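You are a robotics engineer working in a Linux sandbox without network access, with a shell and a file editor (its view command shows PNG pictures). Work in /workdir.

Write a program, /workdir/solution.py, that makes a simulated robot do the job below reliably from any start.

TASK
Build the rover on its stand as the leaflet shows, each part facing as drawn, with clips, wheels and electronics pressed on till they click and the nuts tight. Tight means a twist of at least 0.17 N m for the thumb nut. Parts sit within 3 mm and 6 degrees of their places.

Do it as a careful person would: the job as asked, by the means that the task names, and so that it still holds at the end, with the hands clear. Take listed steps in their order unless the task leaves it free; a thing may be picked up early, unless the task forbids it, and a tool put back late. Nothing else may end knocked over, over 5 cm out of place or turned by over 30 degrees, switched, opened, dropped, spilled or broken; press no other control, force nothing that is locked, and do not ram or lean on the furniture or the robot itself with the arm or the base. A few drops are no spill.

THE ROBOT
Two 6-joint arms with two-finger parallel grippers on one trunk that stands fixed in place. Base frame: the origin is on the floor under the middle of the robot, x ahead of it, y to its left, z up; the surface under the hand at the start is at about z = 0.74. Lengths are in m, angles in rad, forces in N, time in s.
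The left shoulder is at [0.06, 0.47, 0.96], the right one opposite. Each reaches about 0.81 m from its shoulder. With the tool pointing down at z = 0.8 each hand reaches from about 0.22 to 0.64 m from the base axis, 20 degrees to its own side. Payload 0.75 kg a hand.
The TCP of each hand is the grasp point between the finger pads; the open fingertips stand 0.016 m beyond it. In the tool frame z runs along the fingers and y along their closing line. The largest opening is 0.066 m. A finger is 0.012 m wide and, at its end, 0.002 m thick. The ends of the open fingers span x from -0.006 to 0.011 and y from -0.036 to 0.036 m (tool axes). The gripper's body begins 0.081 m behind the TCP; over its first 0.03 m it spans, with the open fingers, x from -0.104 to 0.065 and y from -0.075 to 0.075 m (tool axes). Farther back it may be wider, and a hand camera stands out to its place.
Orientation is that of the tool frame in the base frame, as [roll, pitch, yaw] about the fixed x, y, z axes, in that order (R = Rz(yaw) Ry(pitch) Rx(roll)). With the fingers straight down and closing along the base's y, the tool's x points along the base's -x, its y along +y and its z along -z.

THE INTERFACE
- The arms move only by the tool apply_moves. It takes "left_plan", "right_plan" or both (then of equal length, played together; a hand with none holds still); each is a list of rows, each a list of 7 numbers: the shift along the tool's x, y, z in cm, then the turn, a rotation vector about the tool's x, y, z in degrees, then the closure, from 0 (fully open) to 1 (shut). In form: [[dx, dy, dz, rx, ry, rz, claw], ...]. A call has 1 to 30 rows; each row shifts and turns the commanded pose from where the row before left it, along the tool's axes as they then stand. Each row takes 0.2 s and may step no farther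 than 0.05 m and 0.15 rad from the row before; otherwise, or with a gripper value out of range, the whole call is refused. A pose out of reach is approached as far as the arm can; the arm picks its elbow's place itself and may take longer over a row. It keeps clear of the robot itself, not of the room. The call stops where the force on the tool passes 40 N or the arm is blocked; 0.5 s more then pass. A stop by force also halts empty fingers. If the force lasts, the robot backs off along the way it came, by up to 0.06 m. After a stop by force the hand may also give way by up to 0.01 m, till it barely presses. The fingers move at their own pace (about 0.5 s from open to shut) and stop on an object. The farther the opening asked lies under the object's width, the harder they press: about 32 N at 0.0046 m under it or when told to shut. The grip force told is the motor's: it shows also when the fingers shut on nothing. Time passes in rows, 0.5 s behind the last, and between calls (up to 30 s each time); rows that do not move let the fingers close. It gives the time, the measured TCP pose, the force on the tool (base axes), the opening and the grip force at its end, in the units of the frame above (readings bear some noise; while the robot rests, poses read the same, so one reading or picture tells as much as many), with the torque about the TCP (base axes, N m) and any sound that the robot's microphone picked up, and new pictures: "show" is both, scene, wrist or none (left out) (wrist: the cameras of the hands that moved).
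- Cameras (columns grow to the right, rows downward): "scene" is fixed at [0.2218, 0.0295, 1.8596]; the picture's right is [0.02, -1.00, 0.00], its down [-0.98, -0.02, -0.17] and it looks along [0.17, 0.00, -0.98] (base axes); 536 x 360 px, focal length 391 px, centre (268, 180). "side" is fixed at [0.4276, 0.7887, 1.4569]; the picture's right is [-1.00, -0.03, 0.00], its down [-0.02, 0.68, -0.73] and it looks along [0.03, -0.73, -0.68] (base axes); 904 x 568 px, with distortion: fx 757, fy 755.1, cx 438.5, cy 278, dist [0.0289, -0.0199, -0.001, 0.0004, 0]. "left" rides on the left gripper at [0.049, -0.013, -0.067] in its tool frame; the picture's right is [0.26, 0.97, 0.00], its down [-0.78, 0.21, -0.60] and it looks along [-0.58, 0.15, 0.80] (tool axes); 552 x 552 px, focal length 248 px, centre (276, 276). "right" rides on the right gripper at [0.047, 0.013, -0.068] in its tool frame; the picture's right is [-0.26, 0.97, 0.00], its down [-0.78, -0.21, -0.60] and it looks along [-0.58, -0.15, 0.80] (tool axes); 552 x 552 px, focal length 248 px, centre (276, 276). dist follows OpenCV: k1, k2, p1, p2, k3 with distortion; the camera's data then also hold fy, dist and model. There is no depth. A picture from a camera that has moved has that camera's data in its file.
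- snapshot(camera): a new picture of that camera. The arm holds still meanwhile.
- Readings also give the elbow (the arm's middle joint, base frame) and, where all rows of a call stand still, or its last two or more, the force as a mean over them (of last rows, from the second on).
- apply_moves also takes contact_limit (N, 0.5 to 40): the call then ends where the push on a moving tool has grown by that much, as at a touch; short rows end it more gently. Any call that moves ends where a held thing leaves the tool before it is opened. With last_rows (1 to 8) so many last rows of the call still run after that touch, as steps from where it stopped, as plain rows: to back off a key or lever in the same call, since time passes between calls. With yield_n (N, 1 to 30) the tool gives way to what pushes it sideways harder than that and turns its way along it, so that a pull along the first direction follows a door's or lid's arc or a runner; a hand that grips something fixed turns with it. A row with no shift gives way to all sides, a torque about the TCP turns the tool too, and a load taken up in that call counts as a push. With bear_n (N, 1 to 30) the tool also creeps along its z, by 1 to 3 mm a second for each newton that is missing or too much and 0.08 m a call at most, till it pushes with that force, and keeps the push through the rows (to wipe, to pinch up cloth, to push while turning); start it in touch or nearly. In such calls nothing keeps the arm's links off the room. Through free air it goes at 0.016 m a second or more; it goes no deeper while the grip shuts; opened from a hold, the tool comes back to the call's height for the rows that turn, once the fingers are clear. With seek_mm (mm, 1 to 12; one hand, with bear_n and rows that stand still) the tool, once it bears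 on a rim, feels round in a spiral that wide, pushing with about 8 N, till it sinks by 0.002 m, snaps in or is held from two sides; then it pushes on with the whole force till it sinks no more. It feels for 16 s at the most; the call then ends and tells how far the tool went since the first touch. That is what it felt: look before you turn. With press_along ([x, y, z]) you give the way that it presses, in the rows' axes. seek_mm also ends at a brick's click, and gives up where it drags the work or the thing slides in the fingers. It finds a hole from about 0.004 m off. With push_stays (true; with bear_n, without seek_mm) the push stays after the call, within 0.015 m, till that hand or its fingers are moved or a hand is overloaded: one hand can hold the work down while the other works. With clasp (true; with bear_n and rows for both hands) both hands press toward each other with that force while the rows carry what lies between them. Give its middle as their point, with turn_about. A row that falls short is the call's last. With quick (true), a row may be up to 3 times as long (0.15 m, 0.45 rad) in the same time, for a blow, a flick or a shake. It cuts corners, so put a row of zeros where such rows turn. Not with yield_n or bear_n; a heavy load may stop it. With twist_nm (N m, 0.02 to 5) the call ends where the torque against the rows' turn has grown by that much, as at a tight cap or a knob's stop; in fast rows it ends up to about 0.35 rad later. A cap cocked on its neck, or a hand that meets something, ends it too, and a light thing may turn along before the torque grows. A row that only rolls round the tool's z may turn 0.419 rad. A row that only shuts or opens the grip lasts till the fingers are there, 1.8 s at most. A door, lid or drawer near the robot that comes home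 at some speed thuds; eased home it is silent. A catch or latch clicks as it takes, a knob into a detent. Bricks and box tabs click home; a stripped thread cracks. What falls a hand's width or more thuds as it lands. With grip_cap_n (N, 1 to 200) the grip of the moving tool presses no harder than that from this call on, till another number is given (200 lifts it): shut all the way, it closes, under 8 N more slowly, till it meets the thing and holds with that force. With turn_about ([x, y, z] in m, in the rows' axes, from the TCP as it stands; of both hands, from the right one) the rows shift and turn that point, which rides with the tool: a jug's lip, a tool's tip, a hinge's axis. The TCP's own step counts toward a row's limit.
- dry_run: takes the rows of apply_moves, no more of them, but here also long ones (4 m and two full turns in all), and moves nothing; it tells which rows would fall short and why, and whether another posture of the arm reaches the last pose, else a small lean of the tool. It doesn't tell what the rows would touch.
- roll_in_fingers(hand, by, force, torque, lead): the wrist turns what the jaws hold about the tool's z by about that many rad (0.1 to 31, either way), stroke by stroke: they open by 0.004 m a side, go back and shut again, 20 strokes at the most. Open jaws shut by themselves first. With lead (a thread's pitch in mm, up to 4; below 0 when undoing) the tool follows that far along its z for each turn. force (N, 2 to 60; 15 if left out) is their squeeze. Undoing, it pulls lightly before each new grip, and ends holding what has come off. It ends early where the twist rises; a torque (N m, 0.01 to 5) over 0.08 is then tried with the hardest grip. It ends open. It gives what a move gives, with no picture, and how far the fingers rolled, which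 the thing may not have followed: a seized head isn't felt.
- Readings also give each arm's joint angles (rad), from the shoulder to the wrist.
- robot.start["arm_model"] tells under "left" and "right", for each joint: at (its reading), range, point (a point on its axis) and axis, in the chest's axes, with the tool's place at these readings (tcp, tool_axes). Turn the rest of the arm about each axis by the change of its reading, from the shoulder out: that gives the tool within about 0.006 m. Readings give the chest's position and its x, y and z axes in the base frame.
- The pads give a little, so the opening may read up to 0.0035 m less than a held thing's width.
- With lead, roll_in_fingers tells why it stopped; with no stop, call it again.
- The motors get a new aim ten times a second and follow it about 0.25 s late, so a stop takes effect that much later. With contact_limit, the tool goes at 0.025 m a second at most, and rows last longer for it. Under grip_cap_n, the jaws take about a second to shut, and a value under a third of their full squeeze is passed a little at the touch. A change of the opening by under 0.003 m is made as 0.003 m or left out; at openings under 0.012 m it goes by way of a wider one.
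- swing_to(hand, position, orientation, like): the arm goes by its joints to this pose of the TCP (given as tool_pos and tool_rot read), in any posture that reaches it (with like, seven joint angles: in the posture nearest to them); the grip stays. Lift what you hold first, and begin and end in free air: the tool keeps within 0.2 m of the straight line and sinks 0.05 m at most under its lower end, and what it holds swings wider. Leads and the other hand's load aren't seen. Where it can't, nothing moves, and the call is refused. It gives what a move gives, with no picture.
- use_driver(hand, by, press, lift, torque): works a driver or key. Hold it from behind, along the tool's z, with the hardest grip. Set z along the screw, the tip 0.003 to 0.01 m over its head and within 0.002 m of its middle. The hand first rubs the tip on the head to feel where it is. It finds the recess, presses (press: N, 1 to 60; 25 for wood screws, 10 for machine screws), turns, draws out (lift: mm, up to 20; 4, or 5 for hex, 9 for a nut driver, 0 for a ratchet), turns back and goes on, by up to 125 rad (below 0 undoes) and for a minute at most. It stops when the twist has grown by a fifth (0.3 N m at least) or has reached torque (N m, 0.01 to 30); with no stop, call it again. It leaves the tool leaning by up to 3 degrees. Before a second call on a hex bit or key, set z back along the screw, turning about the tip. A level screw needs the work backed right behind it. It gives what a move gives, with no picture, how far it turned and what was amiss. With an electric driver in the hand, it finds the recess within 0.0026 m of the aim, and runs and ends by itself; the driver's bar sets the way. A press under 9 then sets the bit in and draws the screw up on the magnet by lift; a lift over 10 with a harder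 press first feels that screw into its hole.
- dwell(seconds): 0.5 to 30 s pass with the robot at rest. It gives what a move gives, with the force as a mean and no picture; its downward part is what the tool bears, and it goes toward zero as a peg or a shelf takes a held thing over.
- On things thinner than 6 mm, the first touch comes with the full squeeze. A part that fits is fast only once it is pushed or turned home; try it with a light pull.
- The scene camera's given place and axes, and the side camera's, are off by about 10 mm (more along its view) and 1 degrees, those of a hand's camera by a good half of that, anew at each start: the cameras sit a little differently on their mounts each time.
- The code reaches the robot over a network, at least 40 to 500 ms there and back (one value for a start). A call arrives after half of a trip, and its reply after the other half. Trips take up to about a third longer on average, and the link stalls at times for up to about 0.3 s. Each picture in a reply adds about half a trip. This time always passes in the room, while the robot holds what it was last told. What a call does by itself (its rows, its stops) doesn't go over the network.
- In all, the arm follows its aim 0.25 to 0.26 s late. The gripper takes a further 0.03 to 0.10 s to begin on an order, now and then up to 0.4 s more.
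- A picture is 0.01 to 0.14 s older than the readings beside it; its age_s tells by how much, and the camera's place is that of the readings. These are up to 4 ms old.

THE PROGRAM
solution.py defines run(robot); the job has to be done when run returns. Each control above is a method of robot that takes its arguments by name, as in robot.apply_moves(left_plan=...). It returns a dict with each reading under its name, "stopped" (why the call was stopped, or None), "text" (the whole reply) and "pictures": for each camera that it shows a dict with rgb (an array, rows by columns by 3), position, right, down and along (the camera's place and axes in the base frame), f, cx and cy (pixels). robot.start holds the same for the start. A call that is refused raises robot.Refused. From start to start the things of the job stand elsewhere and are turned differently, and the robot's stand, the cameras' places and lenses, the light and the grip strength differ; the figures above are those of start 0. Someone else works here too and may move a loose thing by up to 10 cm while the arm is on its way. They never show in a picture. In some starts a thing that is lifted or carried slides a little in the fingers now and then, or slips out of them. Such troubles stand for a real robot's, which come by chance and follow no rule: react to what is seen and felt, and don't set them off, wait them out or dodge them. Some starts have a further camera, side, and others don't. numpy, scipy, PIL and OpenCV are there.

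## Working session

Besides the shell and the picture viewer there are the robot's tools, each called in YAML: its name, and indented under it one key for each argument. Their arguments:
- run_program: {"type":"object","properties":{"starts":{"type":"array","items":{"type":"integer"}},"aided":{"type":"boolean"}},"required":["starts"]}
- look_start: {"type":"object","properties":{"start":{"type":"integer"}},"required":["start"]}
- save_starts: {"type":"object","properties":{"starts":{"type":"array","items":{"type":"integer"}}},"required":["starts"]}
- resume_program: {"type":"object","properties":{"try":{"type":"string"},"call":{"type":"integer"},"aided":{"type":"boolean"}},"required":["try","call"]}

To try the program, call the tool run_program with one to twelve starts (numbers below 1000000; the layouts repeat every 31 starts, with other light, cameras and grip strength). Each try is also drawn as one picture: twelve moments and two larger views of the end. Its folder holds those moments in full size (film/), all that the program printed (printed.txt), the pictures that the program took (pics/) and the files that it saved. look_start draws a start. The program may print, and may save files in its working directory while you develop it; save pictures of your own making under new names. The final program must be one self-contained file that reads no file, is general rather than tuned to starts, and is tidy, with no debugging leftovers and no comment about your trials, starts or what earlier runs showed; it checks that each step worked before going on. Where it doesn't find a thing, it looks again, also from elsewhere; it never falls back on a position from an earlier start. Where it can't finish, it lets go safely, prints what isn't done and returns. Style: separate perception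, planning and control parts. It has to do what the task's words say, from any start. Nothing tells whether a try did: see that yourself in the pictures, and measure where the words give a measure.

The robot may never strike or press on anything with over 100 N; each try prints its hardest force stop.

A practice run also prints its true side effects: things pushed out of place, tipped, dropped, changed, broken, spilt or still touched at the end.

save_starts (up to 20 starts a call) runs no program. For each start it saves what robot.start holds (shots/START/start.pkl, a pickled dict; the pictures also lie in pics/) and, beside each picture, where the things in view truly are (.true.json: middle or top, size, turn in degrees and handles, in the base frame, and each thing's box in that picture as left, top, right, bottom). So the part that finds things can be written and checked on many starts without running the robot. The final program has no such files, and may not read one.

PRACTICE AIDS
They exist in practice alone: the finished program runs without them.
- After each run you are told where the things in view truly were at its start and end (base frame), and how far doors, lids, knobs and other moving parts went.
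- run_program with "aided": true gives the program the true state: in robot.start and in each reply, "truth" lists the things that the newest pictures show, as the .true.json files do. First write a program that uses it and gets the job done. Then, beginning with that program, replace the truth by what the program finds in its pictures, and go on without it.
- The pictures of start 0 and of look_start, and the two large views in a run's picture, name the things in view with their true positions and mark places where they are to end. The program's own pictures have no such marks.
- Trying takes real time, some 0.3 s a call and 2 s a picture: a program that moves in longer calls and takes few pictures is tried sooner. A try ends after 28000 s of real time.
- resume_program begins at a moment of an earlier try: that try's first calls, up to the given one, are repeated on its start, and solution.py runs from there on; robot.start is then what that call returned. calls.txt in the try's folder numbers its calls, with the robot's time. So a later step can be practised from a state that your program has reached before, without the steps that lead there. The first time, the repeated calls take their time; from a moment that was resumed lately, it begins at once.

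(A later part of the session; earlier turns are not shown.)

```bash
cd /workdir; cat src/a_geometry.py src/c_vision.py
```

```text
"""Builds the rover kit on its stand.

Lengths are in mm and angles in rad; poses are 4 x 4 matrices in the robot's base frame.
Parts: geometry, models of the kit, perception, planning, control, and the job itself.
"""
import itertools

import cv2
import numpy as np
from scipy.spatial import ConvexHull
from scipy.spatial.transform import Rotation

# ======================================================================================
# Geometry
# ======================================================================================

DEG = np.pi / 180
EX, EY, EZ = np.eye(3)
TABLE_Z = 740.0


def norm(v):
    return float(np.linalg.norm(v))


def unit(v):
    v = np.asarray(v, float)
    return v / np.maximum(np.linalg.norm(v, axis=-1, keepdims=True), 1e-12)


def rot(vector):
    """Rotation matrix of a rotation vector."""
    return cv2.Rodrigues(np.asarray(vector, float))[0]


def rotvec(matrix):
    return Rotation.from_matrix(matrix[:3, :3]).as_rotvec()


def angle_between(a, b):
    return float(np.arccos(np.clip(unit(a) @ unit(b), -1, 1)))


def turn_onto(a, b):
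    """The shortest rotation that takes direction a to direction b."""
    axis = np.cross(a, b)
    if norm(axis) < 1e-9:
        axis = np.cross(a, EX if abs(unit(a)[0]) < 0.9 else EY)
    return rot(unit(axis) * angle_between(a, b))


def pose(position=(0, 0, 0), rotation=np.eye(3)):
    T = np.eye(4)
    T[:3, :3], T[:3, 3] = rotation, position
    return T


def spin(vector, about=(0, 0, 0)):
    """Rigid turn by a rotation vector about a point."""
    R = rot(vector)
    return pose(np.asarray(about, float) - R @ about, R)


def inv(T):
    return pose(-T[:3, :3].T @ T[:3, 3], T[:3, :3].T)


def apply(T, points):
    return np.asarray(points, float) @ T[:3, :3].T + T[:3, 3]


def orthonormal(R):
    u, _, v = np.linalg.svd(R)
    return u @ v


def twist(step, about):
    """Rigid motion of a 6-vector (shift, turn about a point)."""
    return pose(step[:3]) @ spin(step[3:], about)


def gap(A, B):
    """Shift and turn, in the outer frame, that lead from pose A to pose B."""
    return np.r_[B[:3, 3] - A[:3, 3], rotvec(B[:3, :3] @ A[:3, :3].T)]


def blend(A, B, share):
    return twist(gap(A, B) * share, A[:3, 3]) @ A


def wrap(angle):
    return (angle + np.pi) % (2 * np.pi) - np.pi


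def along(axis, u, v, w):
    """Points from coordinates across (u, v) and along (w) a named axis."""
    u, v, w = np.broadcast_arrays(u, v, w)
    order = {"x": (w, u, v), "y": (u, w, v), "z": (u, v, w)}[axis]
    return np.stack(order, -1).reshape(-1, 3).astype(float)


def box(x, y, z):
    return np.array(list(itertools.product(x, y, z)), float)


def lathe(profile, at=(0, 0), axis="z", sides=16):
    """Corners of a round body, from (radius, height) pairs."""
    a = np.arange(sides) * 2 * np.pi / sides
    r, h = np.array(profile, float).T[:, :, None]
    r = r * 2 / (1 + np.cos(np.pi / sides))
    return along(axis, at[0] + r * np.cos(a), at[1] + r * np.sin(a), h)


def rod(radius, span, at=(0, 0), axis="z", sides=16):
    return lathe([(radius, span[0]), (radius, span[1])], at, axis, sides)


def slab(half_x, half_y, radius, z):
    """Corners of a plate with rounded corners."""
    a = (np.arange(4)[:, None] + np.linspace(0, 1, 5)).ravel() * np.pi / 2
    sx, sy = np.repeat([1, -1, -1, 1], 5), np.repeat([1, 1, -1, -1], 5)
    x, y = sx * (half_x - radius) + radius * np.cos(a), sy * (half_y - radius) + radius * np.sin(a)
    return along("z", x, y, np.array(z, float)[:, None])


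class Solid:
    """A convex body of one material."""

    def __init__(self, corners, material):
        self.corners, self.material = corners, material
        hull = ConvexHull(corners)
        _, first = np.unique(hull.equations.round(5), axis=0, return_index=True)
        self.normals, self.offsets = hull.equations[first, :3], hull.equations[first, 3]
        self.centre = (corners.min(0) + corners.max(0)) / 2
        self.radius = np.linalg.norm(corners - self.centre, axis=1).max()
        self.edges = []
        for f, (triangle, beside) in enumerate(zip(hull.simplices, hull.neighbors)):
            for k, g in enumerate(beside):
                n1, n2 = hull.equations[f, :3], hull.equations[g, :3]
                if g > f and n1 @ n2 < 0.99999:
                    self.edges.append((triangle[k - 1], triangle[k - 2], n1, n2))


class Shape:
    """A rigid thing made of convex solids, with points spread along its edges."""

    def __init__(self, pieces, spacing=2.0):
        self.solids = [Solid(corners, material) for corners, material in pieces]
        self.corners = np.vstack([s.corners for s in self.solids])
        self.low, self.high = self.corners.min(0), self.corners.max(0)
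        self.centre = (self.low + self.high) / 2
        self.radius = np.linalg.norm(self.corners - self.centre, axis=1).max()
        self.centres = np.array([s.centre for s in self.solids])
        self.radii = np.array([s.radius for s in self.solids])
        rows, start = [], 0
        for number, solid in enumerate(self.solids):
            for i, j, n1, n2 in solid.edges:
                length = norm(solid.corners[i] - solid.corners[j])
                count = max(1, round(length / spacing))
                if length > 0.3:
                    rows += [(start + i, start + j, number, (k + 0.5) / count, length / count, *n1, *n2)
                             for k in range(count)]
            start += len(solid.corners)
        rows = np.array(rows)
        self.ends, self.owner = rows[:, :2].astype(int), rows[:, 2].astype(int)
        self.share, self.length = rows[:, 3:4], rows[:, 4]
        self.n1, self.n2 = rows[:, 5:8], rows[:, 8:11]
        a, b = self.corners[self.ends[:, 0]], self.corners[self.ends[:, 1]]
        self.points, self.tangents = a + (b - a) * self.share, unit(b - a)
        self.sharp = (self.n1 * self.n2).sum(1) < np.cos(35 * DEG)

    def cast(self, origin, rays):
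        """Distance, solid and normal of the first hit of unit rays (own frame)."""
        distance, owner = np.full(len(rays), np.inf), np.full(len(rays), -1)
        normal = np.zeros((len(rays), 3))
        to = self.centres - origin
        ahead = to @ rays.T
        near = ((to ** 2).sum(1) - self.radii ** 2)[:, None] < ahead * np.abs(ahead)
        for number in np.flatnonzero(near.any(1)):
            solid, index = self.solids[number], np.flatnonzero(near[number])
            slope = rays[index] @ solid.normals.T
            slope[np.abs(slope) < 1e-12] = 1e-12
            t = -(solid.normals @ origin + solid.offsets) / slope
            entry = np.where(slope < 0, t, -np.inf)
            face = entry.argmax(1)
            first = entry[np.arange(len(index)), face]
            hit = (first < np.where(slope > 0, t, np.inf).min(1)) & (first > 0) & (first < distance[index])
            index = index[hit]
            distance[index], owner[index], normal[index] = first[hit], number, solid.normals[face[hit]]
        return distance, owner, normal
# ======================================================================================
# Perception: pictures, and models fitted to them
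# ======================================================================================

MATERIALS = ["blue", "green", "red", "yellow", "brass", "wood", "orange", "black", "white", "metal", "hole", "other"]
MATERIAL = {name: number for number, name in enumerate(MATERIALS)}
UNKNOWN = MATERIAL["other"]
# hue and its spread in degrees, and the saturations between which the colour becomes certain
HUES = {"blue": (222, 16, 0.06, 0.22), "green": (142, 22, 0.05, 0.18), "red": (0, 10, 0.12, 0.3),
        "yellow": (50, 7, 0.12, 0.4), "brass": (43, 8, 0.08, 0.25), "wood": (31, 7, 0.1, 0.25),
        "orange": (22, 8, 0.3, 0.5)}


def ramp(value, low, high):
    return np.clip((value - low) / (high - low), 0, 1)


def likeness(colours):
    """How much colours (the bare table being 1, 1, 1) look like each material."""
    r, g, b = np.moveaxis(colours, -1, 0)
    x, y, level = r - (g + b) / 2, (g - b) * 0.866, colours.max(-1)
    hue, saturation = np.arctan2(y, x), np.hypot(x, y) / (level + 0.15)
    grey = 1 - ramp(saturation, 0.12, 0.25)
    table = {name: np.exp(-0.5 * (wrap(hue - centre * DEG) / (spread * DEG)) ** 2) * ramp(saturation, low, high)
             for name, (centre, spread, low, high) in HUES.items()}
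    table["black"] = grey * (1 - ramp(level, 0.4, 0.7))
    table["white"] = grey * ramp(level, 0.55, 1.05)
    table["metal"] = grey * ramp(level, 0.1, 0.3)
    table["hole"] = table["other"] = np.ones_like(level)
    return np.stack([table[name] for name in MATERIALS], -1).astype(np.float32)


class Frame:
    """A pose that a fit may adjust."""

    def __init__(self, T):
        self.T = np.array(T, float)


class Picture(Frame):
    """A camera's picture; T is the camera's pose (x right, y down, z along)."""

    def __init__(self, data):
        super().__init__(pose(np.array(data["position"]) * 1000,
                              orthonormal(np.array([data["right"], data["down"], data["along"]]).T)))
        self.f, self.centre = float(data["f"]), np.array([data["cx"], data["cy"]]) - 0.5
        rgb = np.ascontiguousarray(data["rgb"])
        if data.get("dist") is not None:
            lens = np.array([[self.f, 0, self.centre[0]], [0, data.get("fy", self.f), self.centre[1]], [0, 0, 1]])
            plain = lens.copy()
            plain[1, 1] = self.f
            rgb = cv2.undistort(rgb, lens, np.array(data["dist"], float), None, plain)
        self.rgb, self.size = rgb, np.array(rgb.shape[1::-1])
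        self.hidden = np.zeros(rgb.shape[:2], np.uint8)
        self.colour = cv2.GaussianBlur(rgb.astype(np.float32), (0, 0), 0.6)
        self.colour /= self.table_colour()

    def table_colour(self):
        v, u = np.mgrid[4:self.size[1]:8, 4:self.size[0]:8]
        uv = np.c_[u.ravel(), v.ravel()]
        colours, spot = self.colour[uv[:, 1], uv[:, 0]] + 1, self.on_level(uv, TABLE_Z)
        usable = (np.ptp(colours, axis=1) < 0.3 * colours.max(1)) & (colours.mean(1) > 70)
        central = usable & (np.abs(spot[:, 0] - 480) < 260) & (np.abs(spot[:, 1]) < 600)
        colours = colours[central if central.sum() > 150 else usable]
        if len(colours) < 20:
            return np.full(3, 170, np.float32)
        level = colours.mean(1)
        return (np.median(colours / level[:, None], axis=0) * np.percentile(level, 65)).astype(np.float32)

    def project(self, points):
        local = apply(inv(self.T), points)
        return local[..., :2] / np.maximum(local[..., 2:], 1e-3) * self.f + self.centre

    def rays(self, uv):
        flat = (np.asarray(uv, float) - self.centre) / self.f
        return unit(np.concatenate([flat, np.ones_like(flat[..., :1])], -1)) @ self.T[:3, :3].T

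    def on_level(self, uv, z):
        rays = self.rays(uv)
        return self.T[:3, 3] + rays * ((z - self.T[2, 3]) / np.minimum(rays[..., 2], -1e-3))[..., None]

    def shows(self, uv, margin=2):
        inside = ((uv > margin) & (uv < self.size - 1 - margin)).all(-1)
        u, v = np.moveaxis(np.clip(np.rint(uv), 0, self.size - 1).astype(int), -1, 0)
        return inside & (self.hidden[v, u] == 0)

    def sample(self, uv):
        return cv2.remap(self.colour, uv.astype(np.float32), None, cv2.INTER_LINEAR, borderMode=cv2.BORDER_REPLICATE)


class Thing(Frame):
    """A shape at a pose."""

    def __init__(self, shape, T):
        super().__init__(T)
        self.shape = shape


def cast(things, origin, rays):
    """First hits of unit rays: distance, thing, solid, material and normal."""
    distance, normal = np.full(len(rays), np.inf), np.zeros((len(rays), 3))
    which, solid, material = np.full(len(rays), -1), np.full(len(rays), -1), np.full(len(rays), UNKNOWN)
    for number, thing in enumerate(things):
        to = apply(thing.T, thing.shape.centre) - origin
        ahead = rays @ to
        index = np.flatnonzero(to @ to - thing.shape.radius ** 2 < ahead * np.abs(ahead))
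        if len(index):
            d, owner, n = thing.shape.cast(apply(inv(thing.T), origin), rays[index] @ thing.T[:3, :3])
            hit = d < distance[index]
            index, owner = index[hit], owner[hit]
            distance[index], which[index], solid[index] = d[hit], number, owner
            material[index] = np.array([MATERIAL[s.material] for s in thing.shape.solids])[owner]
            normal[index] = n[hit] @ thing.T[:3, :3].T
    return distance, which, solid, material, normal


class Outline:
    """The edges of one thing that a picture should show, and where they are found in it."""

    def __init__(self, picture, thing, others=(), most=900):
        self.picture, self.thing = picture, thing
        shape, eye = thing.shape, picture.T[:3, 3]
        to_eye = apply(inv(thing.T), eye) - shape.points
        front1, front2 = (shape.n1 * to_eye).sum(1) > 0, (shape.n2 * to_eye).sum(1) > 0
        index = np.flatnonzero((front1 != front2) | (front1 & shape.sharp))
        points = apply(thing.T, shape.points[index])
        index = index[picture.shows(picture.project(points)) & ((points - eye) @ picture.T[:3, 2] > 15)]
        thinning = max(1.0, len(index) / (2 * most))
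        index = index[np.arange(0, len(index) - 0.5, thinning).astype(int)]
        points = apply(thing.T, shape.points[index])
        uv = picture.project(points)
        tangent = picture.project(points + shape.tangents[index] @ thing.T[:3, :3].T) - uv
        length = np.linalg.norm(tangent, axis=1) * shape.length[index] * thinning
        normal = unit(tangent[:, ::-1] * [1, -1])
        hits = cast([thing] + [o for o in others if o is not thing], eye,
                    picture.rays(np.vstack([uv + 0.6 * normal, uv - 0.6 * normal])))
        distance, which, solid, material, facing = (h.reshape(2, len(index), *h.shape[1:]) for h in hits)
        depth = np.linalg.norm(points - eye, axis=1)
        own = (which == 0) & (solid == shape.owner[index])
        slack = 0.7 + 2.5 * depth / picture.f
        seen = own.any(0) & (distance > depth - slack).all(0) & (length > 0.2)
        same = (material[0] == material[1]) & ((facing[0] * facing[1]).sum(1) > 0.85)
        step = np.ptp(np.minimum(distance, 1e4), axis=0) > 2 * slack
        keep = seen & (~same | step)
        faint = np.where(same, 0.3, np.where(material[0] == material[1], 0.6, 1.0))
        faint = faint * np.where((np.abs(points[:, 2] - TABLE_Z) < 2.5) & (material == UNKNOWN).any(0), 0.4, 1)
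        self.index, self.normal, self.material = index[keep], normal[keep], material[:, keep]
        self.weight = (np.minimum(length, 4) / 3 * faint)[keep]
        self.found, self.strength = np.zeros((keep.sum(), 1, 2)), np.zeros((keep.sum(), 1))

    def points(self):
        return apply(self.thing.T, self.thing.shape.points[self.index])

    def search(self, reach):
        """Collects the likely places of each edge point within reach pixels across it."""
        if not len(self.index):
            return
        uv, normal = self.picture.project(self.points()), self.normal
        offsets = np.arange(-reach - 2.5, reach + 2.6, 0.5)
        line = uv[:, None] + offsets[:, None] * normal[:, None]
        aside = (normal[:, ::-1] * [1, -1])[:, None]
        colours = sum(self.picture.sample(line + k * aside) for k in (-1, 0, 1)) / 3
        change = colours[:, 2:] - colours[:, :-2]
        tint = change - change.mean(-1, keepdims=True)
        slope = np.sqrt((change ** 2).mean(-1) + 3 * (tint ** 2).mean(-1))
        before, here, after = slope[:, 2:-4], slope[:, 3:-3], slope[:, 4:-2]
        peak = (here > before) & (here >= after) & self.picture.shows(line[:, 4:-4], 1)
        best = np.argsort(-here * peak, axis=1)[:, :2 + int(reach / 2)]
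        row = np.arange(len(uv))[:, None]
        before, here, after = before[row, best], here[row, best], after[row, best]
        place = offsets[best + 4] + 0.25 * np.clip((before - after) / np.minimum(before - 2 * here + after, -1e-6), -1, 1)
        plus, minus = colours[row, best + 7], colours[row, best + 1]
        floor = 0.012 + 0.03 * (plus + minus).mean(-1) / 2
        self.strength = peak[row, best] * here ** 2 / (here ** 2 + floor ** 2) * self.agreement(plus, minus)
        self.found = uv[:, None] + place[..., None] * normal[:, None]

    def agreement(self, plus, minus):
        """How well the colours on both sides of an edge suit the materials expected there."""
        row, (a, b) = np.arange(len(plus)), self.material
        on_plus, on_minus = likeness(plus), likeness(minus)
        darker = (minus.mean(-1) - plus.mean(-1)) / (minus.mean(-1) + plus.mean(-1) + 0.1)
        tone = np.array([{"black": -2, "hole": -1, "white": 1}.get(name, 0) for name in MATERIALS])
        votes = np.sign(tone[b] - tone[a])[:, None] * np.clip(darker * 8, -1, 1) * 0.7
        for material, sign in ((a, 1), (b, -1)):
            coloured = (material < len(HUES))[:, None]
            votes = votes + coloured * sign * 2 * (on_plus[row, :, material] - on_minus[row, :, material])
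        present = np.where((a == b)[:, None], np.maximum(on_plus[row, :, a], on_minus[row, :, a]),
                           on_plus[row, :, a] * 0.5 + on_minus[row, :, b] * 0.5)
        expected = np.where((a == b) | ((tone[a] == tone[b]) & (np.minimum(a, b) >= len(HUES))), 0.7, 0.3)
        return np.clip(expected[:, None] + votes, 0.03, 1) * (0.2 + 0.8 * ramp(present, 0.1, 0.7))

    def misses(self, spread):
        """Each point's distance to its likeliest place in the picture, and the trust in that place."""
        miss = ((self.found - self.picture.project(self.points())[:, None]) * self.normal[:, None]).sum(-1)
        trust = self.strength * np.exp(-0.5 * (miss / spread) ** 2)
        row, best = np.arange(len(miss)), trust.argmax(1)
        return miss[row, best], trust[row, best]

    def pull(self):
        """Pixels across the edge for each mm that its point moves."""
        local = apply(inv(self.picture.T), self.points())
        inward = -(self.normal * local[:, :2]).sum(1) / local[:, 2]
        return (np.c_[self.normal, inward] * self.picture.f / local[:, 2:]) @ self.picture.T[:3, :3].T

    def quality(self):
        """The share of the expected edges that the picture bears out."""
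        return float(self.weight @ self.misses(0.9)[1] / (self.weight.sum() + 1))


class Tie:
    """What is known of a frame's pose beforehand: relative to another frame, or to the base."""

    def __init__(self, frame, shift, turn, to=None, axes=None):
        self.frame, self.to = frame, to or Frame(np.eye(4))
        self.relative = inv(self.to.T) @ frame.T
        axes = np.eye(3) if axes is None else axes
        self.weights = np.kron(np.eye(2), axes.T) / np.r_[np.broadcast_to(shift, 3), np.broadcast_to(turn, 3)][:, None]


class Fit:
    """Adjusts frames so that the edges of things fall on their edges in pictures."""

    def __init__(self, sights, ties, others=()):
        self.sights, self.ties = sights, ties
        self.frames = list({id(t.frame): t.frame for t in ties}.values())
        self.slot = {id(f): slice(6 * k, 6 * k + 6) for k, f in enumerate(self.frames)}
        self.others = list({id(t): t for t in [*others, *(thing for _, thing in sights)]}.values())
        self.outlines, self.information = [], np.eye(6 * len(self.frames))

    def run(self, reach=6, most=900):
        while True:
            self.outlines = [Outline(picture, thing, self.others, most) for picture, thing in self.sights]
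            for outline in self.outlines:
                outline.search(max(reach, 2))
            for share in (0.6, 0.5, 0.4, 0.3):
                self.step(max(reach * share, 0.6))
            if reach <= 2:
                return self
            reach = max(reach * 0.5, 2)

    def rows(self, outline, spread):
        miss, trust = outline.misses(spread)
        pull, points = outline.pull(), outline.points()
        rows = np.zeros((len(miss), 6 * len(self.frames)))
        for frame, sign in ((outline.thing, 1), (outline.picture, -1)):
            if id(frame) in self.slot:
                rows[:, self.slot[id(frame)]] = sign * np.c_[pull, np.cross(points - frame.T[:3, 3], pull)]
        weight = np.sqrt(trust * outline.weight) / (1.3 * spread)
        return rows * weight[:, None], miss * weight

    def tie_rows(self, tie):
        rows = np.zeros((6, 6 * len(self.frames)))
        rows[:, self.slot[id(tie.frame)]] = np.eye(6)
        if id(tie.to) in self.slot:
            lever = -np.eye(6)
            lever[:3, 3:] = -np.cross(np.eye(3), tie.frame.T[:3, 3] - tie.to.T[:3, 3]).T
            rows[:, self.slot[id(tie.to)]] = lever
        return tie.weights @ rows, tie.weights @ gap(tie.frame.T, tie.to.T @ tie.relative)

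    def step(self, spread):
        blocks = [self.rows(o, spread) for o in self.outlines if len(o.index)] + [self.tie_rows(t) for t in self.ties]
        self.information = sum(a.T @ a for a, _ in blocks)
        change = np.linalg.solve(self.information, sum(a.T @ b for a, b in blocks))
        for frame in self.frames:
            frame.T = twist(change[self.slot[id(frame)]], frame.T[:3, 3]) @ frame.T

    def quality(self, thing):
        """The share of a thing's expected edges that was found, and their length in pixels."""
        outlines = [o for o in self.outlines if o.thing is thing]
        lengths = np.array([3 * o.weight.sum() for o in outlines])
        return float(lengths @ [o.quality() for o in outlines] / (lengths.sum() + 1e-6)), float(lengths.sum())


class Matcher:
    """Slides outlines over a part of a picture to find where they match best."""

    def __init__(self, picture, middle, half, slack=1.2):
        self.picture, self.half = picture, int(half)
        self.corner = np.rint(middle).astype(int) - self.half
        v, u = np.mgrid[:2 * self.half + 1, :2 * self.half + 1]
        uv = np.stack([u, v], -1) + self.corner
        colours, shown = picture.sample(uv), picture.shows(uv, 0)
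        du, dv = cv2.Sobel(colours, -1, 1, 0) / 8, cv2.Sobel(colours, -1, 0, 1) / 8
        slopes = [np.sqrt(((du * np.cos(a) + dv * np.sin(a)) ** 2).mean(-1)) for a in np.arange(8) * np.pi / 8]
        floor = 0.008 + 0.02 * colours.mean(-1)
        self.edges = []
        for k in range(8):
            edge = np.maximum(slopes[k] - slopes[k - 4], 0)
            edge = np.where(shown, edge ** 2 / (edge ** 2 + floor ** 2), 0.3).astype(np.float32)
            self.edges.append(cv2.GaussianBlur(edge, (0, 0), slack))
        self.looks = np.where(shown, np.moveaxis(likeness(colours), -1, 0), 0.3).astype(np.float32)

    def best_shift(self, outline, reach):
        """The best score of an outline and its shift in pixels."""
        uv = self.picture.project(outline.points()) - self.corner
        turn = np.rint(np.arctan2(outline.normal[:, 1], outline.normal[:, 0]) / np.pi * 8).astype(int) % 8
        spots = np.rint([uv, uv + 1.8 * outline.normal, uv - 1.8 * outline.normal]).astype(int)
        spots = np.clip(spots, reach, 2 * self.half - reach)
        total = np.zeros((2 * reach + 1,) * 2, np.float32)
        for k, (a, b) in enumerate(outline.material.T):
            here, plus, minus = ((slice(v - reach, v + reach + 1), slice(u - reach, u + reach + 1))
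                                 for u, v in spots[:, k])
            if a == UNKNOWN:
                a, b, plus, minus = b, a, minus, plus
            if b != UNKNOWN:
                colour = (self.looks[a][plus] + self.looks[b][minus]) / 2
            elif a < len(HUES) or a == MATERIAL["black"]:
                colour = self.looks[a][plus] * (1 - 0.8 * self.looks[a][minus])
            else:
                colour = self.looks[a][plus]
            total += outline.weight[k] * (self.edges[turn[k]][here] + 0.2) * (colour + 0.15)
        v, u = np.unravel_index(total.argmax(), total.shape)
        return float(total[v, u] / (outline.weight.sum() + 3)), np.array([u - reach, v - reach])


def match_poses(picture, shape, poses, reach, others=(), level=True):
    """Ranks poses of a shape, each shifted by up to reach mm (on its level, or across the view)."""
    middles = np.array([apply(T, shape.centre) for T in poses])
    local = apply(inv(picture.T), middles.mean(0))
    if local[2] < 20:
        return []
    scale = picture.f / local[2]
    pixels = int(np.clip(reach * scale, 2, 60))
    extent = (shape.radius + np.linalg.norm(middles - middles.mean(0), axis=1).max()) * scale * norm(local) / local[2]
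    matcher = Matcher(picture, picture.project(middles.mean(0)), min(extent + pixels + 6, 420))
    ranked = []
    for T, middle in zip(poses, middles):
        outline = Outline(picture, Thing(shape, T), others, most=70)
        if len(outline.index) > 5:
            score, shift = matcher.best_shift(outline, pixels)
            uv, eye = picture.project(middle) + shift, picture.T[:3, 3]
            moved = picture.on_level(uv, middle[2]) if level else eye + picture.rays(uv) * norm(middle - eye)
            ranked.append((score, pose(moved - middle) @ T))
    return sorted(ranked, key=lambda entry: -entry[0])
```

```bash
cd /workdir; cat dev/models0.py dev/shapefit.py tmp/f2.py tmp/flt.sh
```

```text
from a_geometry import *
from types import SimpleNamespace as NS
def wall(x,y,h,c,cz,side):
    """box with a chamfer on top at side = (axis, index)"""
    top=[list(x),list(y)];a,i=side;top[a][i]+=np.sign(top[a][1-i]-top[a][i])*c
    return np.vstack([box(x,y,(0,h-cz)),box(*top,(h,))])
def chassis(p):
    s=[(slab(52.5,83.5,p.r,(-p.t,0)),'blue'),(rod(p.h1,(0,.05),(0,p.h1y)),'hole'),(rod(p.h2,(0,.05),(0,p.h2y)),'hole')]
    for k in (-1,1):
        for x,y in ((p.fx,p.fy),(p.rx,p.ry)):
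            s+=[(rod(p.pr,(0,p.pz),(k*x,y),sides=12),'blue'),(lathe([(p.pr2,p.pz),(p.pr2,p.pz2),(p.pr3,p.pz3)],(k*x,y),sides=12),'metal')]
        X=lambda a,b:(k*a,k*b)
        c=(p.c,p.cz)
        s+=[(wall(X(p.bx,p.bx+p.w),(p.by0-p.w,p.by1+p.w),p.bh,*c,(0,0)),'blue'),(wall(X(p.bx2,p.bx+p.c),(p.by0-p.w,p.by0),p.bh,*c,(1,1)),'blue'),(wall(X(p.bx2,p.bx+p.c),(p.by1,p.by1+p.w),p.bh,*c,(1,0)),'blue')]
        for y in ((p.my0-p.w2,p.my1),(p.my2,p.my3+p.w2)):
            s+=[(wall(X(p.mx0-p.w2,p.mx0),y,p.mh,*c,(0,1)),'blue'),(wall(X(p.mx1,p.mx1+p.w2),y,p.mh,*c,(0,0)),'blue')]
        s+=[(wall(X(p.mx0-p.c,p.mx1+p.c),(p.my0-p.w2,p.my0),p.mh,*c,(1,1)),'blue'),(wall(X(p.mx0-p.c,p.mx1+p.c),(p.my3,p.my3+p.w2),p.mh,*c,(1,0)),'blue')]
    return s
P={}
P['chassis']=dict(r=9.4,t=4,h1=2.3,h1y=2.5,h2=3.9,h2y=62.5,fx=38,fy=-71.4,rx=43,ry=73.4,pr=2.2,pz=45.8,pr2=2.46,pz2=60.9,pr3=1.5,pz3=62.3,bx=35.7,w=2.7,by0=-57,by1=-17.7,bh=8.5,bx2=22.3,my0=-10,my1=13.6,my2=31.3,my3=60.5,w2=2.5,mx0=29.5,mx1=49.2,mh=8,c=1.2,cz=2)
def deck(p):
    s=[(slab(52.5,83.5,p.r,(-p.t,0)),'white')]
    for k in (-1,1):
        for x,y in ((p.fx,p.fy),(p.rx,p.ry)): s+=[(rod(p.hr,(0,.05),(k*x,y)),'hole')]
        for x,y in ((p.sx0,p.sy0),(p.sx1,p.sy1)): s+=[(rod(p.sr,(0,p.sh),(k*x,y),sides=12),'metal'),(lathe([(p.pr,p.sh),(p.pr,p.ph-1.5),(p.pr*.5,p.ph)],(k*x,y),sides=12),'metal')]
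        s+=[(box((k*p.hx0,k*p.hx1),(p.hy0,p.hy1),(0,p.hz0)),'black')]
    s+=[(box((-p.hx1,p.hx1),(p.hy0,p.hy1),(p.hz0,p.hz1)),'black')]
    s+=[(rod(p.br,(0,p.bz),(0,p.by)),'black'),(rod(p.br2,(p.bz,p.bz+.05),(0,p.by)),'hole'),(box((-p.ux,p.ux),(p.uy-p.uw,p.uy+p.uw),(0,p.uz)),'black'),(box((-p.ux2,p.ux2),(p.uy-p.uw2,p.uy+p.uw2),(p.uz,p.uz+.05)),'hole')]
    return s
P['deck']=dict(r=9.4,t=4,fx=38,fy=-71.4,rx=43,ry=73.4,hr=3,sx0=18,sy0=12,sx1=21,sy1=70,sr=3,sh=6,pr=1.3,ph=12,hx0=15,hx1=21,hy0=-14,hy1=-6,hz0=20,hz1=28,br=8,br2=4.5,bz=8,by=-35,ux=11,uy=-68,uw=5,uz=8,ux2=7,uw2=2)
def stand(p):
    s=[(box((-p.w,p.w),(p.y0,p.y1),(0,p.h)),'wood'),(box((-p.w2,p.w2),(p.y2,p.y3),(0,p.t)),'white')]
    s+=[(lathe([(r,p.h),(r,p.h+z-p.c),(r-p.cr,p.h+z)],(0,y),sides=12),'metal') for r,y,z in ((p.r1,p.ya,p.z1),(p.r2,p.yb,p.z2))]
    s+=[(rod(p.sr,(p.t,p.t+1),(k*p.sx,y),sides=12),'hole') for k in (-1,1) for y in (p.sy0,p.sy1)]
    return s
P['stand']=dict(w=25,y0=-45,y1=75,h=40,w2=40,y2=-32,y3=62,t=3,r1=2,r2=3.5,ya=2.5,yb=62.5,z1=10,z2=10,c=2,cr=1,sr=3,sx=33,sy0=-22,sy1=52)
def battery(p):
    return [(slab(p.a,p.b,p.r,(0,p.h)),'green'),(box((-p.la,p.la),(-p.lb,p.lb),(p.h,p.h+.2)),'white')]
P['battery']=dict(a=35,b=19,r=5,h=20.5,la=25,lb=13)
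def motor(p):
    return [(box((-p.w,p.w),(p.y0,p.y1),(-p.h,p.h)),'yellow'),(rod(p.cr,(p.y2,p.y0),axis='y'),'metal'),(rod(p.er,(p.y3,p.y2),axis='y'),'black'),
      (lathe([(p.sr,p.w),(p.sr,p.sx-p.c),(p.sr-p.sc,p.sx)],(p.sy,0),'x',12),'white')]
P['motor']=dict(w=9.5,h=11,y0=-12,y1=34.5,y2=-31,y3=-34.5,cr=9.5,er=9.5,sr=2.7,sx=26.5,c=2,sc=1,sy=23.5)
def clip(p):
    s=[(box((-p.w,p.w),(-p.d,p.d),(p.z1,p.z2)),'red'),(box((-p.tw,p.tw),(-p.td,p.td),(p.z2,p.z3)),'red')]
    for k in (-1,1): s+=[(np.vstack([box((k*p.wi,k*p.w),(-p.d,p.d),(p.zc,p.z1)),box((k*p.wc,k*p.w),(-p.d,p.d),(p.z0,))]),'red')]
    return s
P['clip']=dict(w=13.5,d=8,z0=-18,zc=-15,z1=5,z2=8,z3=18,tw=5,td=8,wi=10,wc=12)
def wheel(p):
    s=[(lathe([(p.r-p.c,-p.w),(p.r,-p.w+p.c),(p.r,p.w-p.c),(p.r-p.c,p.w)],axis='x',sides=32),'black'),(rod(p.hr,(-p.w-.1,p.w+.1),axis='x',sides=24),'yellow'),(rod(p.br,(-p.w-.15,-p.w-.1),axis='x'),'hole'),(rod(p.cr,(p.w,p.w+p.ch),axis='x'),'yellow')]
    s+=[(rod(p.sr,(p.w+.1,p.w+.15),(p.sd*np.cos(a),p.sd*np.sin(a)),'x'),'black') for a in np.arange(6)*np.pi/3+p.sa/20]
    return s
P['wheel']=dict(r=32.5,c=1.5,w=12.5,hr=24,br=3,cr=6,ch=1,sr=5,sd=15,sa=0)
def spacer(p): return [(rod(p.r,(0,42)),'metal'),(rod(p.hr,(42,42.05)),'hole')]
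P['spacer']=dict(r=6,hr=3.2)
def nut(p): return [(rod(p.r,(0,p.h),sides=24),'brass'),(rod(p.hr,(p.h,p.h+.05)),'hole')]
P['nut']=dict(r=12,h=13,hr=2.8)
def beacon(p): return [(rod(p.r,(0,p.z1)),'black'),(lathe([(p.r2,p.z1),(p.r2,p.z2),(p.r3,p.z3)]),'orange'),(lathe([(p.pr-p.pc,-p.pz),(p.pr,-p.pz+p.pc2),(p.pr,0)],sides=12),'black')]
P['beacon']=dict(r=11,z1=9,r2=10,z2=24,r3=7,z3=28,pr=4,pc=1,pc2=2,pz=8)
def board(p):
    s=[(slab(p.a,p.b,p.r,(0,p.t)),'green'),(box((-p.ux,p.ux),(p.uy0,p.uy1),(p.t,p.uz)),'white'),(box((-p.cx,p.cx),(p.cy-p.cx,p.cy+p.cx),(p.t,p.t+1.2)),'hole')]
    for k in (-1,1):
        s+=[(box((k*p.hx0,k*p.hx1),(p.hy0,p.hy1),(p.t,p.hz)),'black')]
        s+=[(rod(p.hr,(p.t,p.t+.05),(k*x,y),sides=12),'hole') for x,y in ((p.x0,p.y0),(p.x1,p.y1))]
    s+=[(rod(p.kr,(p.t,p.kz),(x,p.ky),sides=12),'white') for x in (p.kx0,p.kx1)]+[(box((p.qx0,p.qx1),(p.qy0,p.qy1),(p.t,p.qz)),'white')]
    return s
P['board']=dict(a=26,b=34,r=4,t=1.6,ux=6,uy0=21,uy1=34,uz=12,cx=7,cy=-2,hx0=21,hx1=25,hy0=-23,hy1=21,hz=10,hr=1.8,x0=18,y0=-29,x1=21,y1=28,kr=3,kz=7,kx0=-3,kx1=-10,ky=-26,qx0=3,qx1=13,qy0=-28,qy1=-24,qz=5)
def sensor(p):
    s=[(box((-p.a,p.a),(p.y0,p.y1),(p.z0,p.z1)),'blue'),(box((-p.ca,p.ca),(p.y1,p.y1+p.ch),(p.cz0,p.cz1)),'black'),(box((-p.ha,p.ha),(-p.hy,p.hy),(0,p.z0)),'black')]
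    s+=[(np.vstack([box((-p.ba,p.ba),(-p.by,p.by),(0,-p.bz+1.5)),box((-p.ba+p.bc,p.ba-p.bc),(-p.by+p.bc,p.by-p.bc),(-p.bz,))]),'brass')]
    s+=[(rod(p.er,(p.ey,p.y0),(k*p.ex,p.ez),'y'),'metal') for k in (-1,1)]
    return s
P['sensor']=dict(a=22.5,y0=-0.8,y1=0.8,z0=5,z1=25,ca=15,ch=1.2,cz0=10,cz1=20,ha=8,hy=3,ba=6,by=1.5,bz=8,bc=.7,er=8,ey=-13,ex=13,ez=15)
import sys,pickle,json,os,time
sys.path[:0]=['src','tmp','dev']
from models0 import *
import models0
exec(open('src/c_vision.py').read())
from mont import mont
np.set_printoptions(precision=2,suppress=True,linewidth=200)
log=pickle.load(open('runs/008_start23/log.pkl','rb'))
MASK={}
for h in ('left','right'):
    st=np.array([r['pictures'][h]['rgb'].max(-1) for n,hh,r in log if hh==h])
    MASK[h]=cv2.dilate((np.percentile(st,70,axis=0)<90).astype('u1'),np.ones((7,7)))
def pic(i):
    n,h,r=log[i];p=Picture(r['pictures'][h]);p.hidden=MASK[h];p.T0=p.T.copy();p.i=i;p.hand=h;return p
def overlay(p,outs,sc=2,size=None,pad=25):
    uv=np.vstack([p.project(o.points()) for o in outs]+[np.zeros((0,2))])
    if not len(uv): uv=np.array([[200,200],[300,300.]])
    c=(uv.min(0)+uv.max(0))/2;half=np.ptp(uv,axis=0).max()/2+pad
    if size: sc=size/(2*half)
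    M=np.array([[sc,0,-(c[0]-half)*sc],[0,sc,-(c[1]-half)*sc]])
    im=cv2.warpAffine(p.rgb[...,::-1].copy(),M,(int(2*half*sc+.5),)*2,flags=cv2.INTER_CUBIC)
    for o in outs:
        if not len(o.index):continue
        t=o.misses(0.9)[1]
        for q,tt in zip(p.project(o.points())@M[:,:2].T+M[:,2],t):
            cv2.circle(im,tuple((q*16).astype(int)),10,(0,255,0) if tt>0.3 else (0,0,255),-1,cv2.LINE_AA,4)
    cv2.putText(im,'%s %s'%(getattr(p,'i',''),' '.join('%.2f'%o.quality() for o in outs[:4])),(5,20),0,0.6,(0,255,255),2)
    return im
def coarse(p,th,rng=36,yaws=(0,),scales=(0,)):
    """turn camera so that the outline matches best"""
    best=None;T0=p.T.copy();c=apply(th.T,th.shape.centre)
    gx=cv2.Sobel(p.colour,-1,1,0)/8;gy=cv2.Sobel(p.colour,-1,0,1)/8
    ch=[]
    for a in np.arange(8)*np.pi/8:
        g=np.sqrt(((gx*np.cos(a)+gy*np.sin(a))**2).mean(-1));g2=np.sqrt(((gx*np.sin(a)-gy*np.cos(a))**2).mean(-1))
        e=np.maximum(g-g2,0);e=e/(e+0.03)*(p.hidden==0);ch.append(cv2.GaussianBlur(e.astype('f4'),(0,0),1.5))
    ch=np.pad(np.array(ch),((0,0),(rng+2,)*2,(rng+2,)*2))
    for yw in yaws:
      for s in scales:
        p.T=pose([0,0,s])@spin([0,0,yw*DEG],c)@T0
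        o=Outline(p,th,most=200);uv=np.rint(p.project(o.points())).astype(int)
        k=np.rint(np.arctan2(o.normal[:,1],o.normal[:,0])/np.pi*8).astype(int)%8
        S=sum(w*ch[kk,v+2:v+2*rng+3,u+2:u+2*rng+3] for (u,v),kk,w in zip(uv,k,o.weight))/(o.weight.sum()+1)
        if np.ndim(S)==0: continue
        v,u=np.unravel_index(S.argmax(),S.shape)
        if best is None or S.max()>best[0]:
            c0=p.project(c);a=p.rays(c0);b=p.rays(c0+[u-rng,v-rng])
            best=(S.max(),pose(p.T[:3,3],turn_onto(b,a)@p.T[:3,:3]))
    p.T=best[1];return best[0]
def build(name,par): return getattr(models0,name)(NS(**par))
def shapefit(name,par,T,pics,fixed=(),reaches=(4,3,2,2,2),prior=3.0,spacing=1.5,camsig=(15,5*DEG),extra=()):
    names=[k for k in par if k not in fixed];p0=dict(par)
    for reach in reaches:
        sh=Shape(build(name,par),spacing);th=Thing(sh,T)
        D=[]
        for k in names:
            q=dict(par);q[k]+=1e-3
            dV=(np.vstack([c for c,m in build(name,q)])-sh.corners)/1e-3
            D.append((dV[sh.ends[:,0]]*(1-sh.share)+dV[sh.ends[:,1]]*sh.share)@T[:3,:3].T)
        D=np.array(D);n=len(names)
        outs=[Outline(p,th,extra,most=1500) for p in pics]
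        for o in outs:o.search(reach)
        for sp in (0.6,0.45,0.3):
            H=np.eye(n)/prior**2;b=np.array([p0[k]-par[k] for k in names])/prior**2;back=[]
            for p,o in zip(pics,outs):
                Tc=p.T;p.T=p.T0;tie=Tie(p,*camsig);p.T=Tc
                F=Fit([(p,th)],[tie]);s=max(0.6,sp*reach)
                A,r=F.rows(o,s);A2,r2=F.tie_rows(tie)
                m,t=o.misses(s);w=np.sqrt(t*o.weight)/(1.3*s)
                B=np.einsum('kni,ni->nk',D[:,o.index],o.pull())*w[:,None]
                Hi=np.linalg.inv(A.T@A+A2.T@A2);g=A.T@r+A2.T@r2;AB=A.T@B
                H+=B.T@B-AB.T@Hi@AB;b+=B.T@r-AB.T@Hi@g;back.append((Hi,g,AB))
            d=np.linalg.solve(H,b)
            for p,(Hi,g,AB) in zip(pics,back): p.T=twist(Hi@(g-AB@d),p.T[:3,3])@p.T
            for k,x in zip(names,d):par[k]+=x
            sh.points=sh.points+np.einsum('kni,k->ni',D,d)@T[:3,:3]
    sd=np.sqrt(np.diag(np.linalg.inv(H)))
    print(name,' '.join(f'{k}={par[k]:.2f}'+(f'(~{s:.1f})' if s>0.15 else '') for k,s in zip(names,sd)))
    print('quality',np.array([o.quality() for o in outs]))
    return th,outs
def campose(p,th,reach=8,sig=(15,5*DEG)):
    Tc=p.T;p.T=p.T0;tie=Tie(p,*sig);p.T=Tc
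    return Fit([(p,th)],[tie]).run(reach)
def save(name,par,T,pics):
    pickle.dump((par,T,{p.i:p.T for p in pics}),open(f'dev/fit_{name}.pkl','wb'))
from scipy.optimize import least_squares
SH={'left':np.array([60,470,960.]),'right':np.array([60,-470,960.])}
def fk(h,q):
    R=rot([0,0,q[0]])@rot([0,q[1],0]);p=SH[h]+R@[59.6,0,300]
    R=R@rot([0,q[2],0]);p=p+R@[0,0,300]
    R=R@rot([0,0,q[3]])@rot([0,q[4],0])@rot([0,0,q[5]]);return pose(p+R@[0,0,200],R)
def toolT(r,h): return pose(np.array(r[h+'_tool_pos'])*1000,Rotation.from_euler('xyz',r[h+'_tool_rot']).as_matrix())
def qread(r,h):
    q=np.array(r[h+'_joint angles'])[[0,1,3,4,5,6]]
    return q*([-1,1,1,-1,1,-1] if h=='left' else 1)
def calcam(x,i):
    n,h,r=log[i];c=r['pictures'][h];q=qread(r,h);T=toolT(r,h)
    C=pose(np.array(c['position'])*1000,orthonormal(np.array([c['right'],c['down'],c['along']]).T))
    M=inv(T)@C
    return fk(h,q+x[:6]*DEG)@inv(fk(h,q))@T@twist(x[6:12]*[1,1,1,DEG,DEG,DEG],M[:3,3])@M
def calfit(groups,objsig=(1,1,2,.3,.3,.5)):
    def res(x):
        out=[x[:6]/2,x[6:9]/8,x[9:12]/1]
        for g,(T,cams) in enumerate(groups):
            y=x[12+6*g:18+6*g];out.append(y/objsig);W=twist(y*[1,1,1,DEG,DEG,DEG],T[:3,3])
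            for i,C in cams.items(): out.append(gap(calcam(x,i),W@C)/[1,1,1,.3*DEG,.3*DEG,.3*DEG])
        return np.concatenate(out)
    s=least_squares(res,np.zeros(12+6*len(groups)),loss='soft_l1');return s.x,res(s.x)[12:].reshape(-1,6)
exec(open('dev/shapefit.py').read())
xl=np.load('dev/cal_left.npy')
_,T,cams=pickle.load(open('dev/fit_deck.pkl','rb'))
xr,r=calfit([(T,cams)],objsig=(3,3,4,10,10,.5));print(xr,r.std(0)*[1,1,1,.3,.3,.3]);np.save('dev/cal_right.npy',xr)
I=np.eye(3)
jobs=dict(wheel=(range(21,28),[258,294,776],[I]),motor=(range(28,34),[238,63,751],[I,rot([0,np.pi,0])]),clip=(range(34,40),[335,48,748],[rot([np.pi/2,0,0])]),battery=(range(40,46),[280,-18,740],[I]),
 stand=(range(46,52),[436,-55,740],[I]),beacon=(range(59,65),[319,-386,751],[rot([np.pi/2,0,0])]),board=(range(65,71),[413,-544,740],[I]),sensor=(range(71,79),[528,-498,753],[rot([np.pi/2,0,0])]),nut=(range(79,81),[568,-437,740],[I]))
ims=[]
for name in sys.argv[1:]:
    idx,c,rests=jobs[name];par=dict(P[name]);sh=Shape(build(name,par),1.5)
    pics=[pic(i) for i in idx]
    for p in pics: p.T=p.T0=calcam(xl if p.hand=='left' else xr,p.i)
    poses=[]
    for R in rests:
        for a in range(0,360,10):
            T=pose(c,rot([0,0,a*DEG])@R);T[:2,3]-=(T[:3,:3]@sh.centre)[:2];poses.append(T)
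    best=None;t=time.time()
    for p0 in pics[:3]:
      for s,T in match_poses(p0,sh,poses,20)[:2]:
        th=Thing(sh,T);F=Fit([(p,th) for p in pics],[Tie(th,(10,10,4),(3*DEG,3*DEG,.2))]).run(10,200);q=F.quality(th)[0]
        if best is None or q>best[0]:best=(q,th.T)
    T=best[1];print(name,time.time()-t,best[0],T[:3,3],rotvec(T)/DEG)
    fixed=dict(wheel=['r'],motor=['y1','h'],clip=['z3'],battery=['h'],stand=['ya','t'],beacon=[],board=['t'],sensor=[],nut=['h'])[name]
    for it in range(3):
        th,outs=shapefit(name,par,T,pics,reaches=(7,5,4,3) if it==0 else (3,2,2),camsig=(1,.4*DEG),fixed=fixed,spacing=1) if it==2 else (lambda o:o)(shapefit(name,par,T,pics,reaches=(7,5,4,3) if it==0 else (3,2,2),camsig=(1,.4*DEG),fixed=fixed,spacing=1))
        if it<2:
            for p in pics:p.T=p.T0
            Fit([(p,th) for p in pics],[Tie(th,(10,10,4),(3*DEG,3*DEG,.2))]).run(4);T=th.T
    print(T[:3,3],T[:3,2]);save(name,par,T,pics)
    ims+=[overlay(pics[i],[outs[i]],size=380,pad=10) for i in ([0,1,2,4,len(pics)-1] if len(pics)>4 else [0,1,0,1,0])]
mont(ims,'tmp/a.png',5)
awk '!/^quality/' | awk '{a[NR]=$0} END{for(i=2;i<=NR;i++) if((i-2)%5==0||(i-2)%5>=3) print a[i]}'
```

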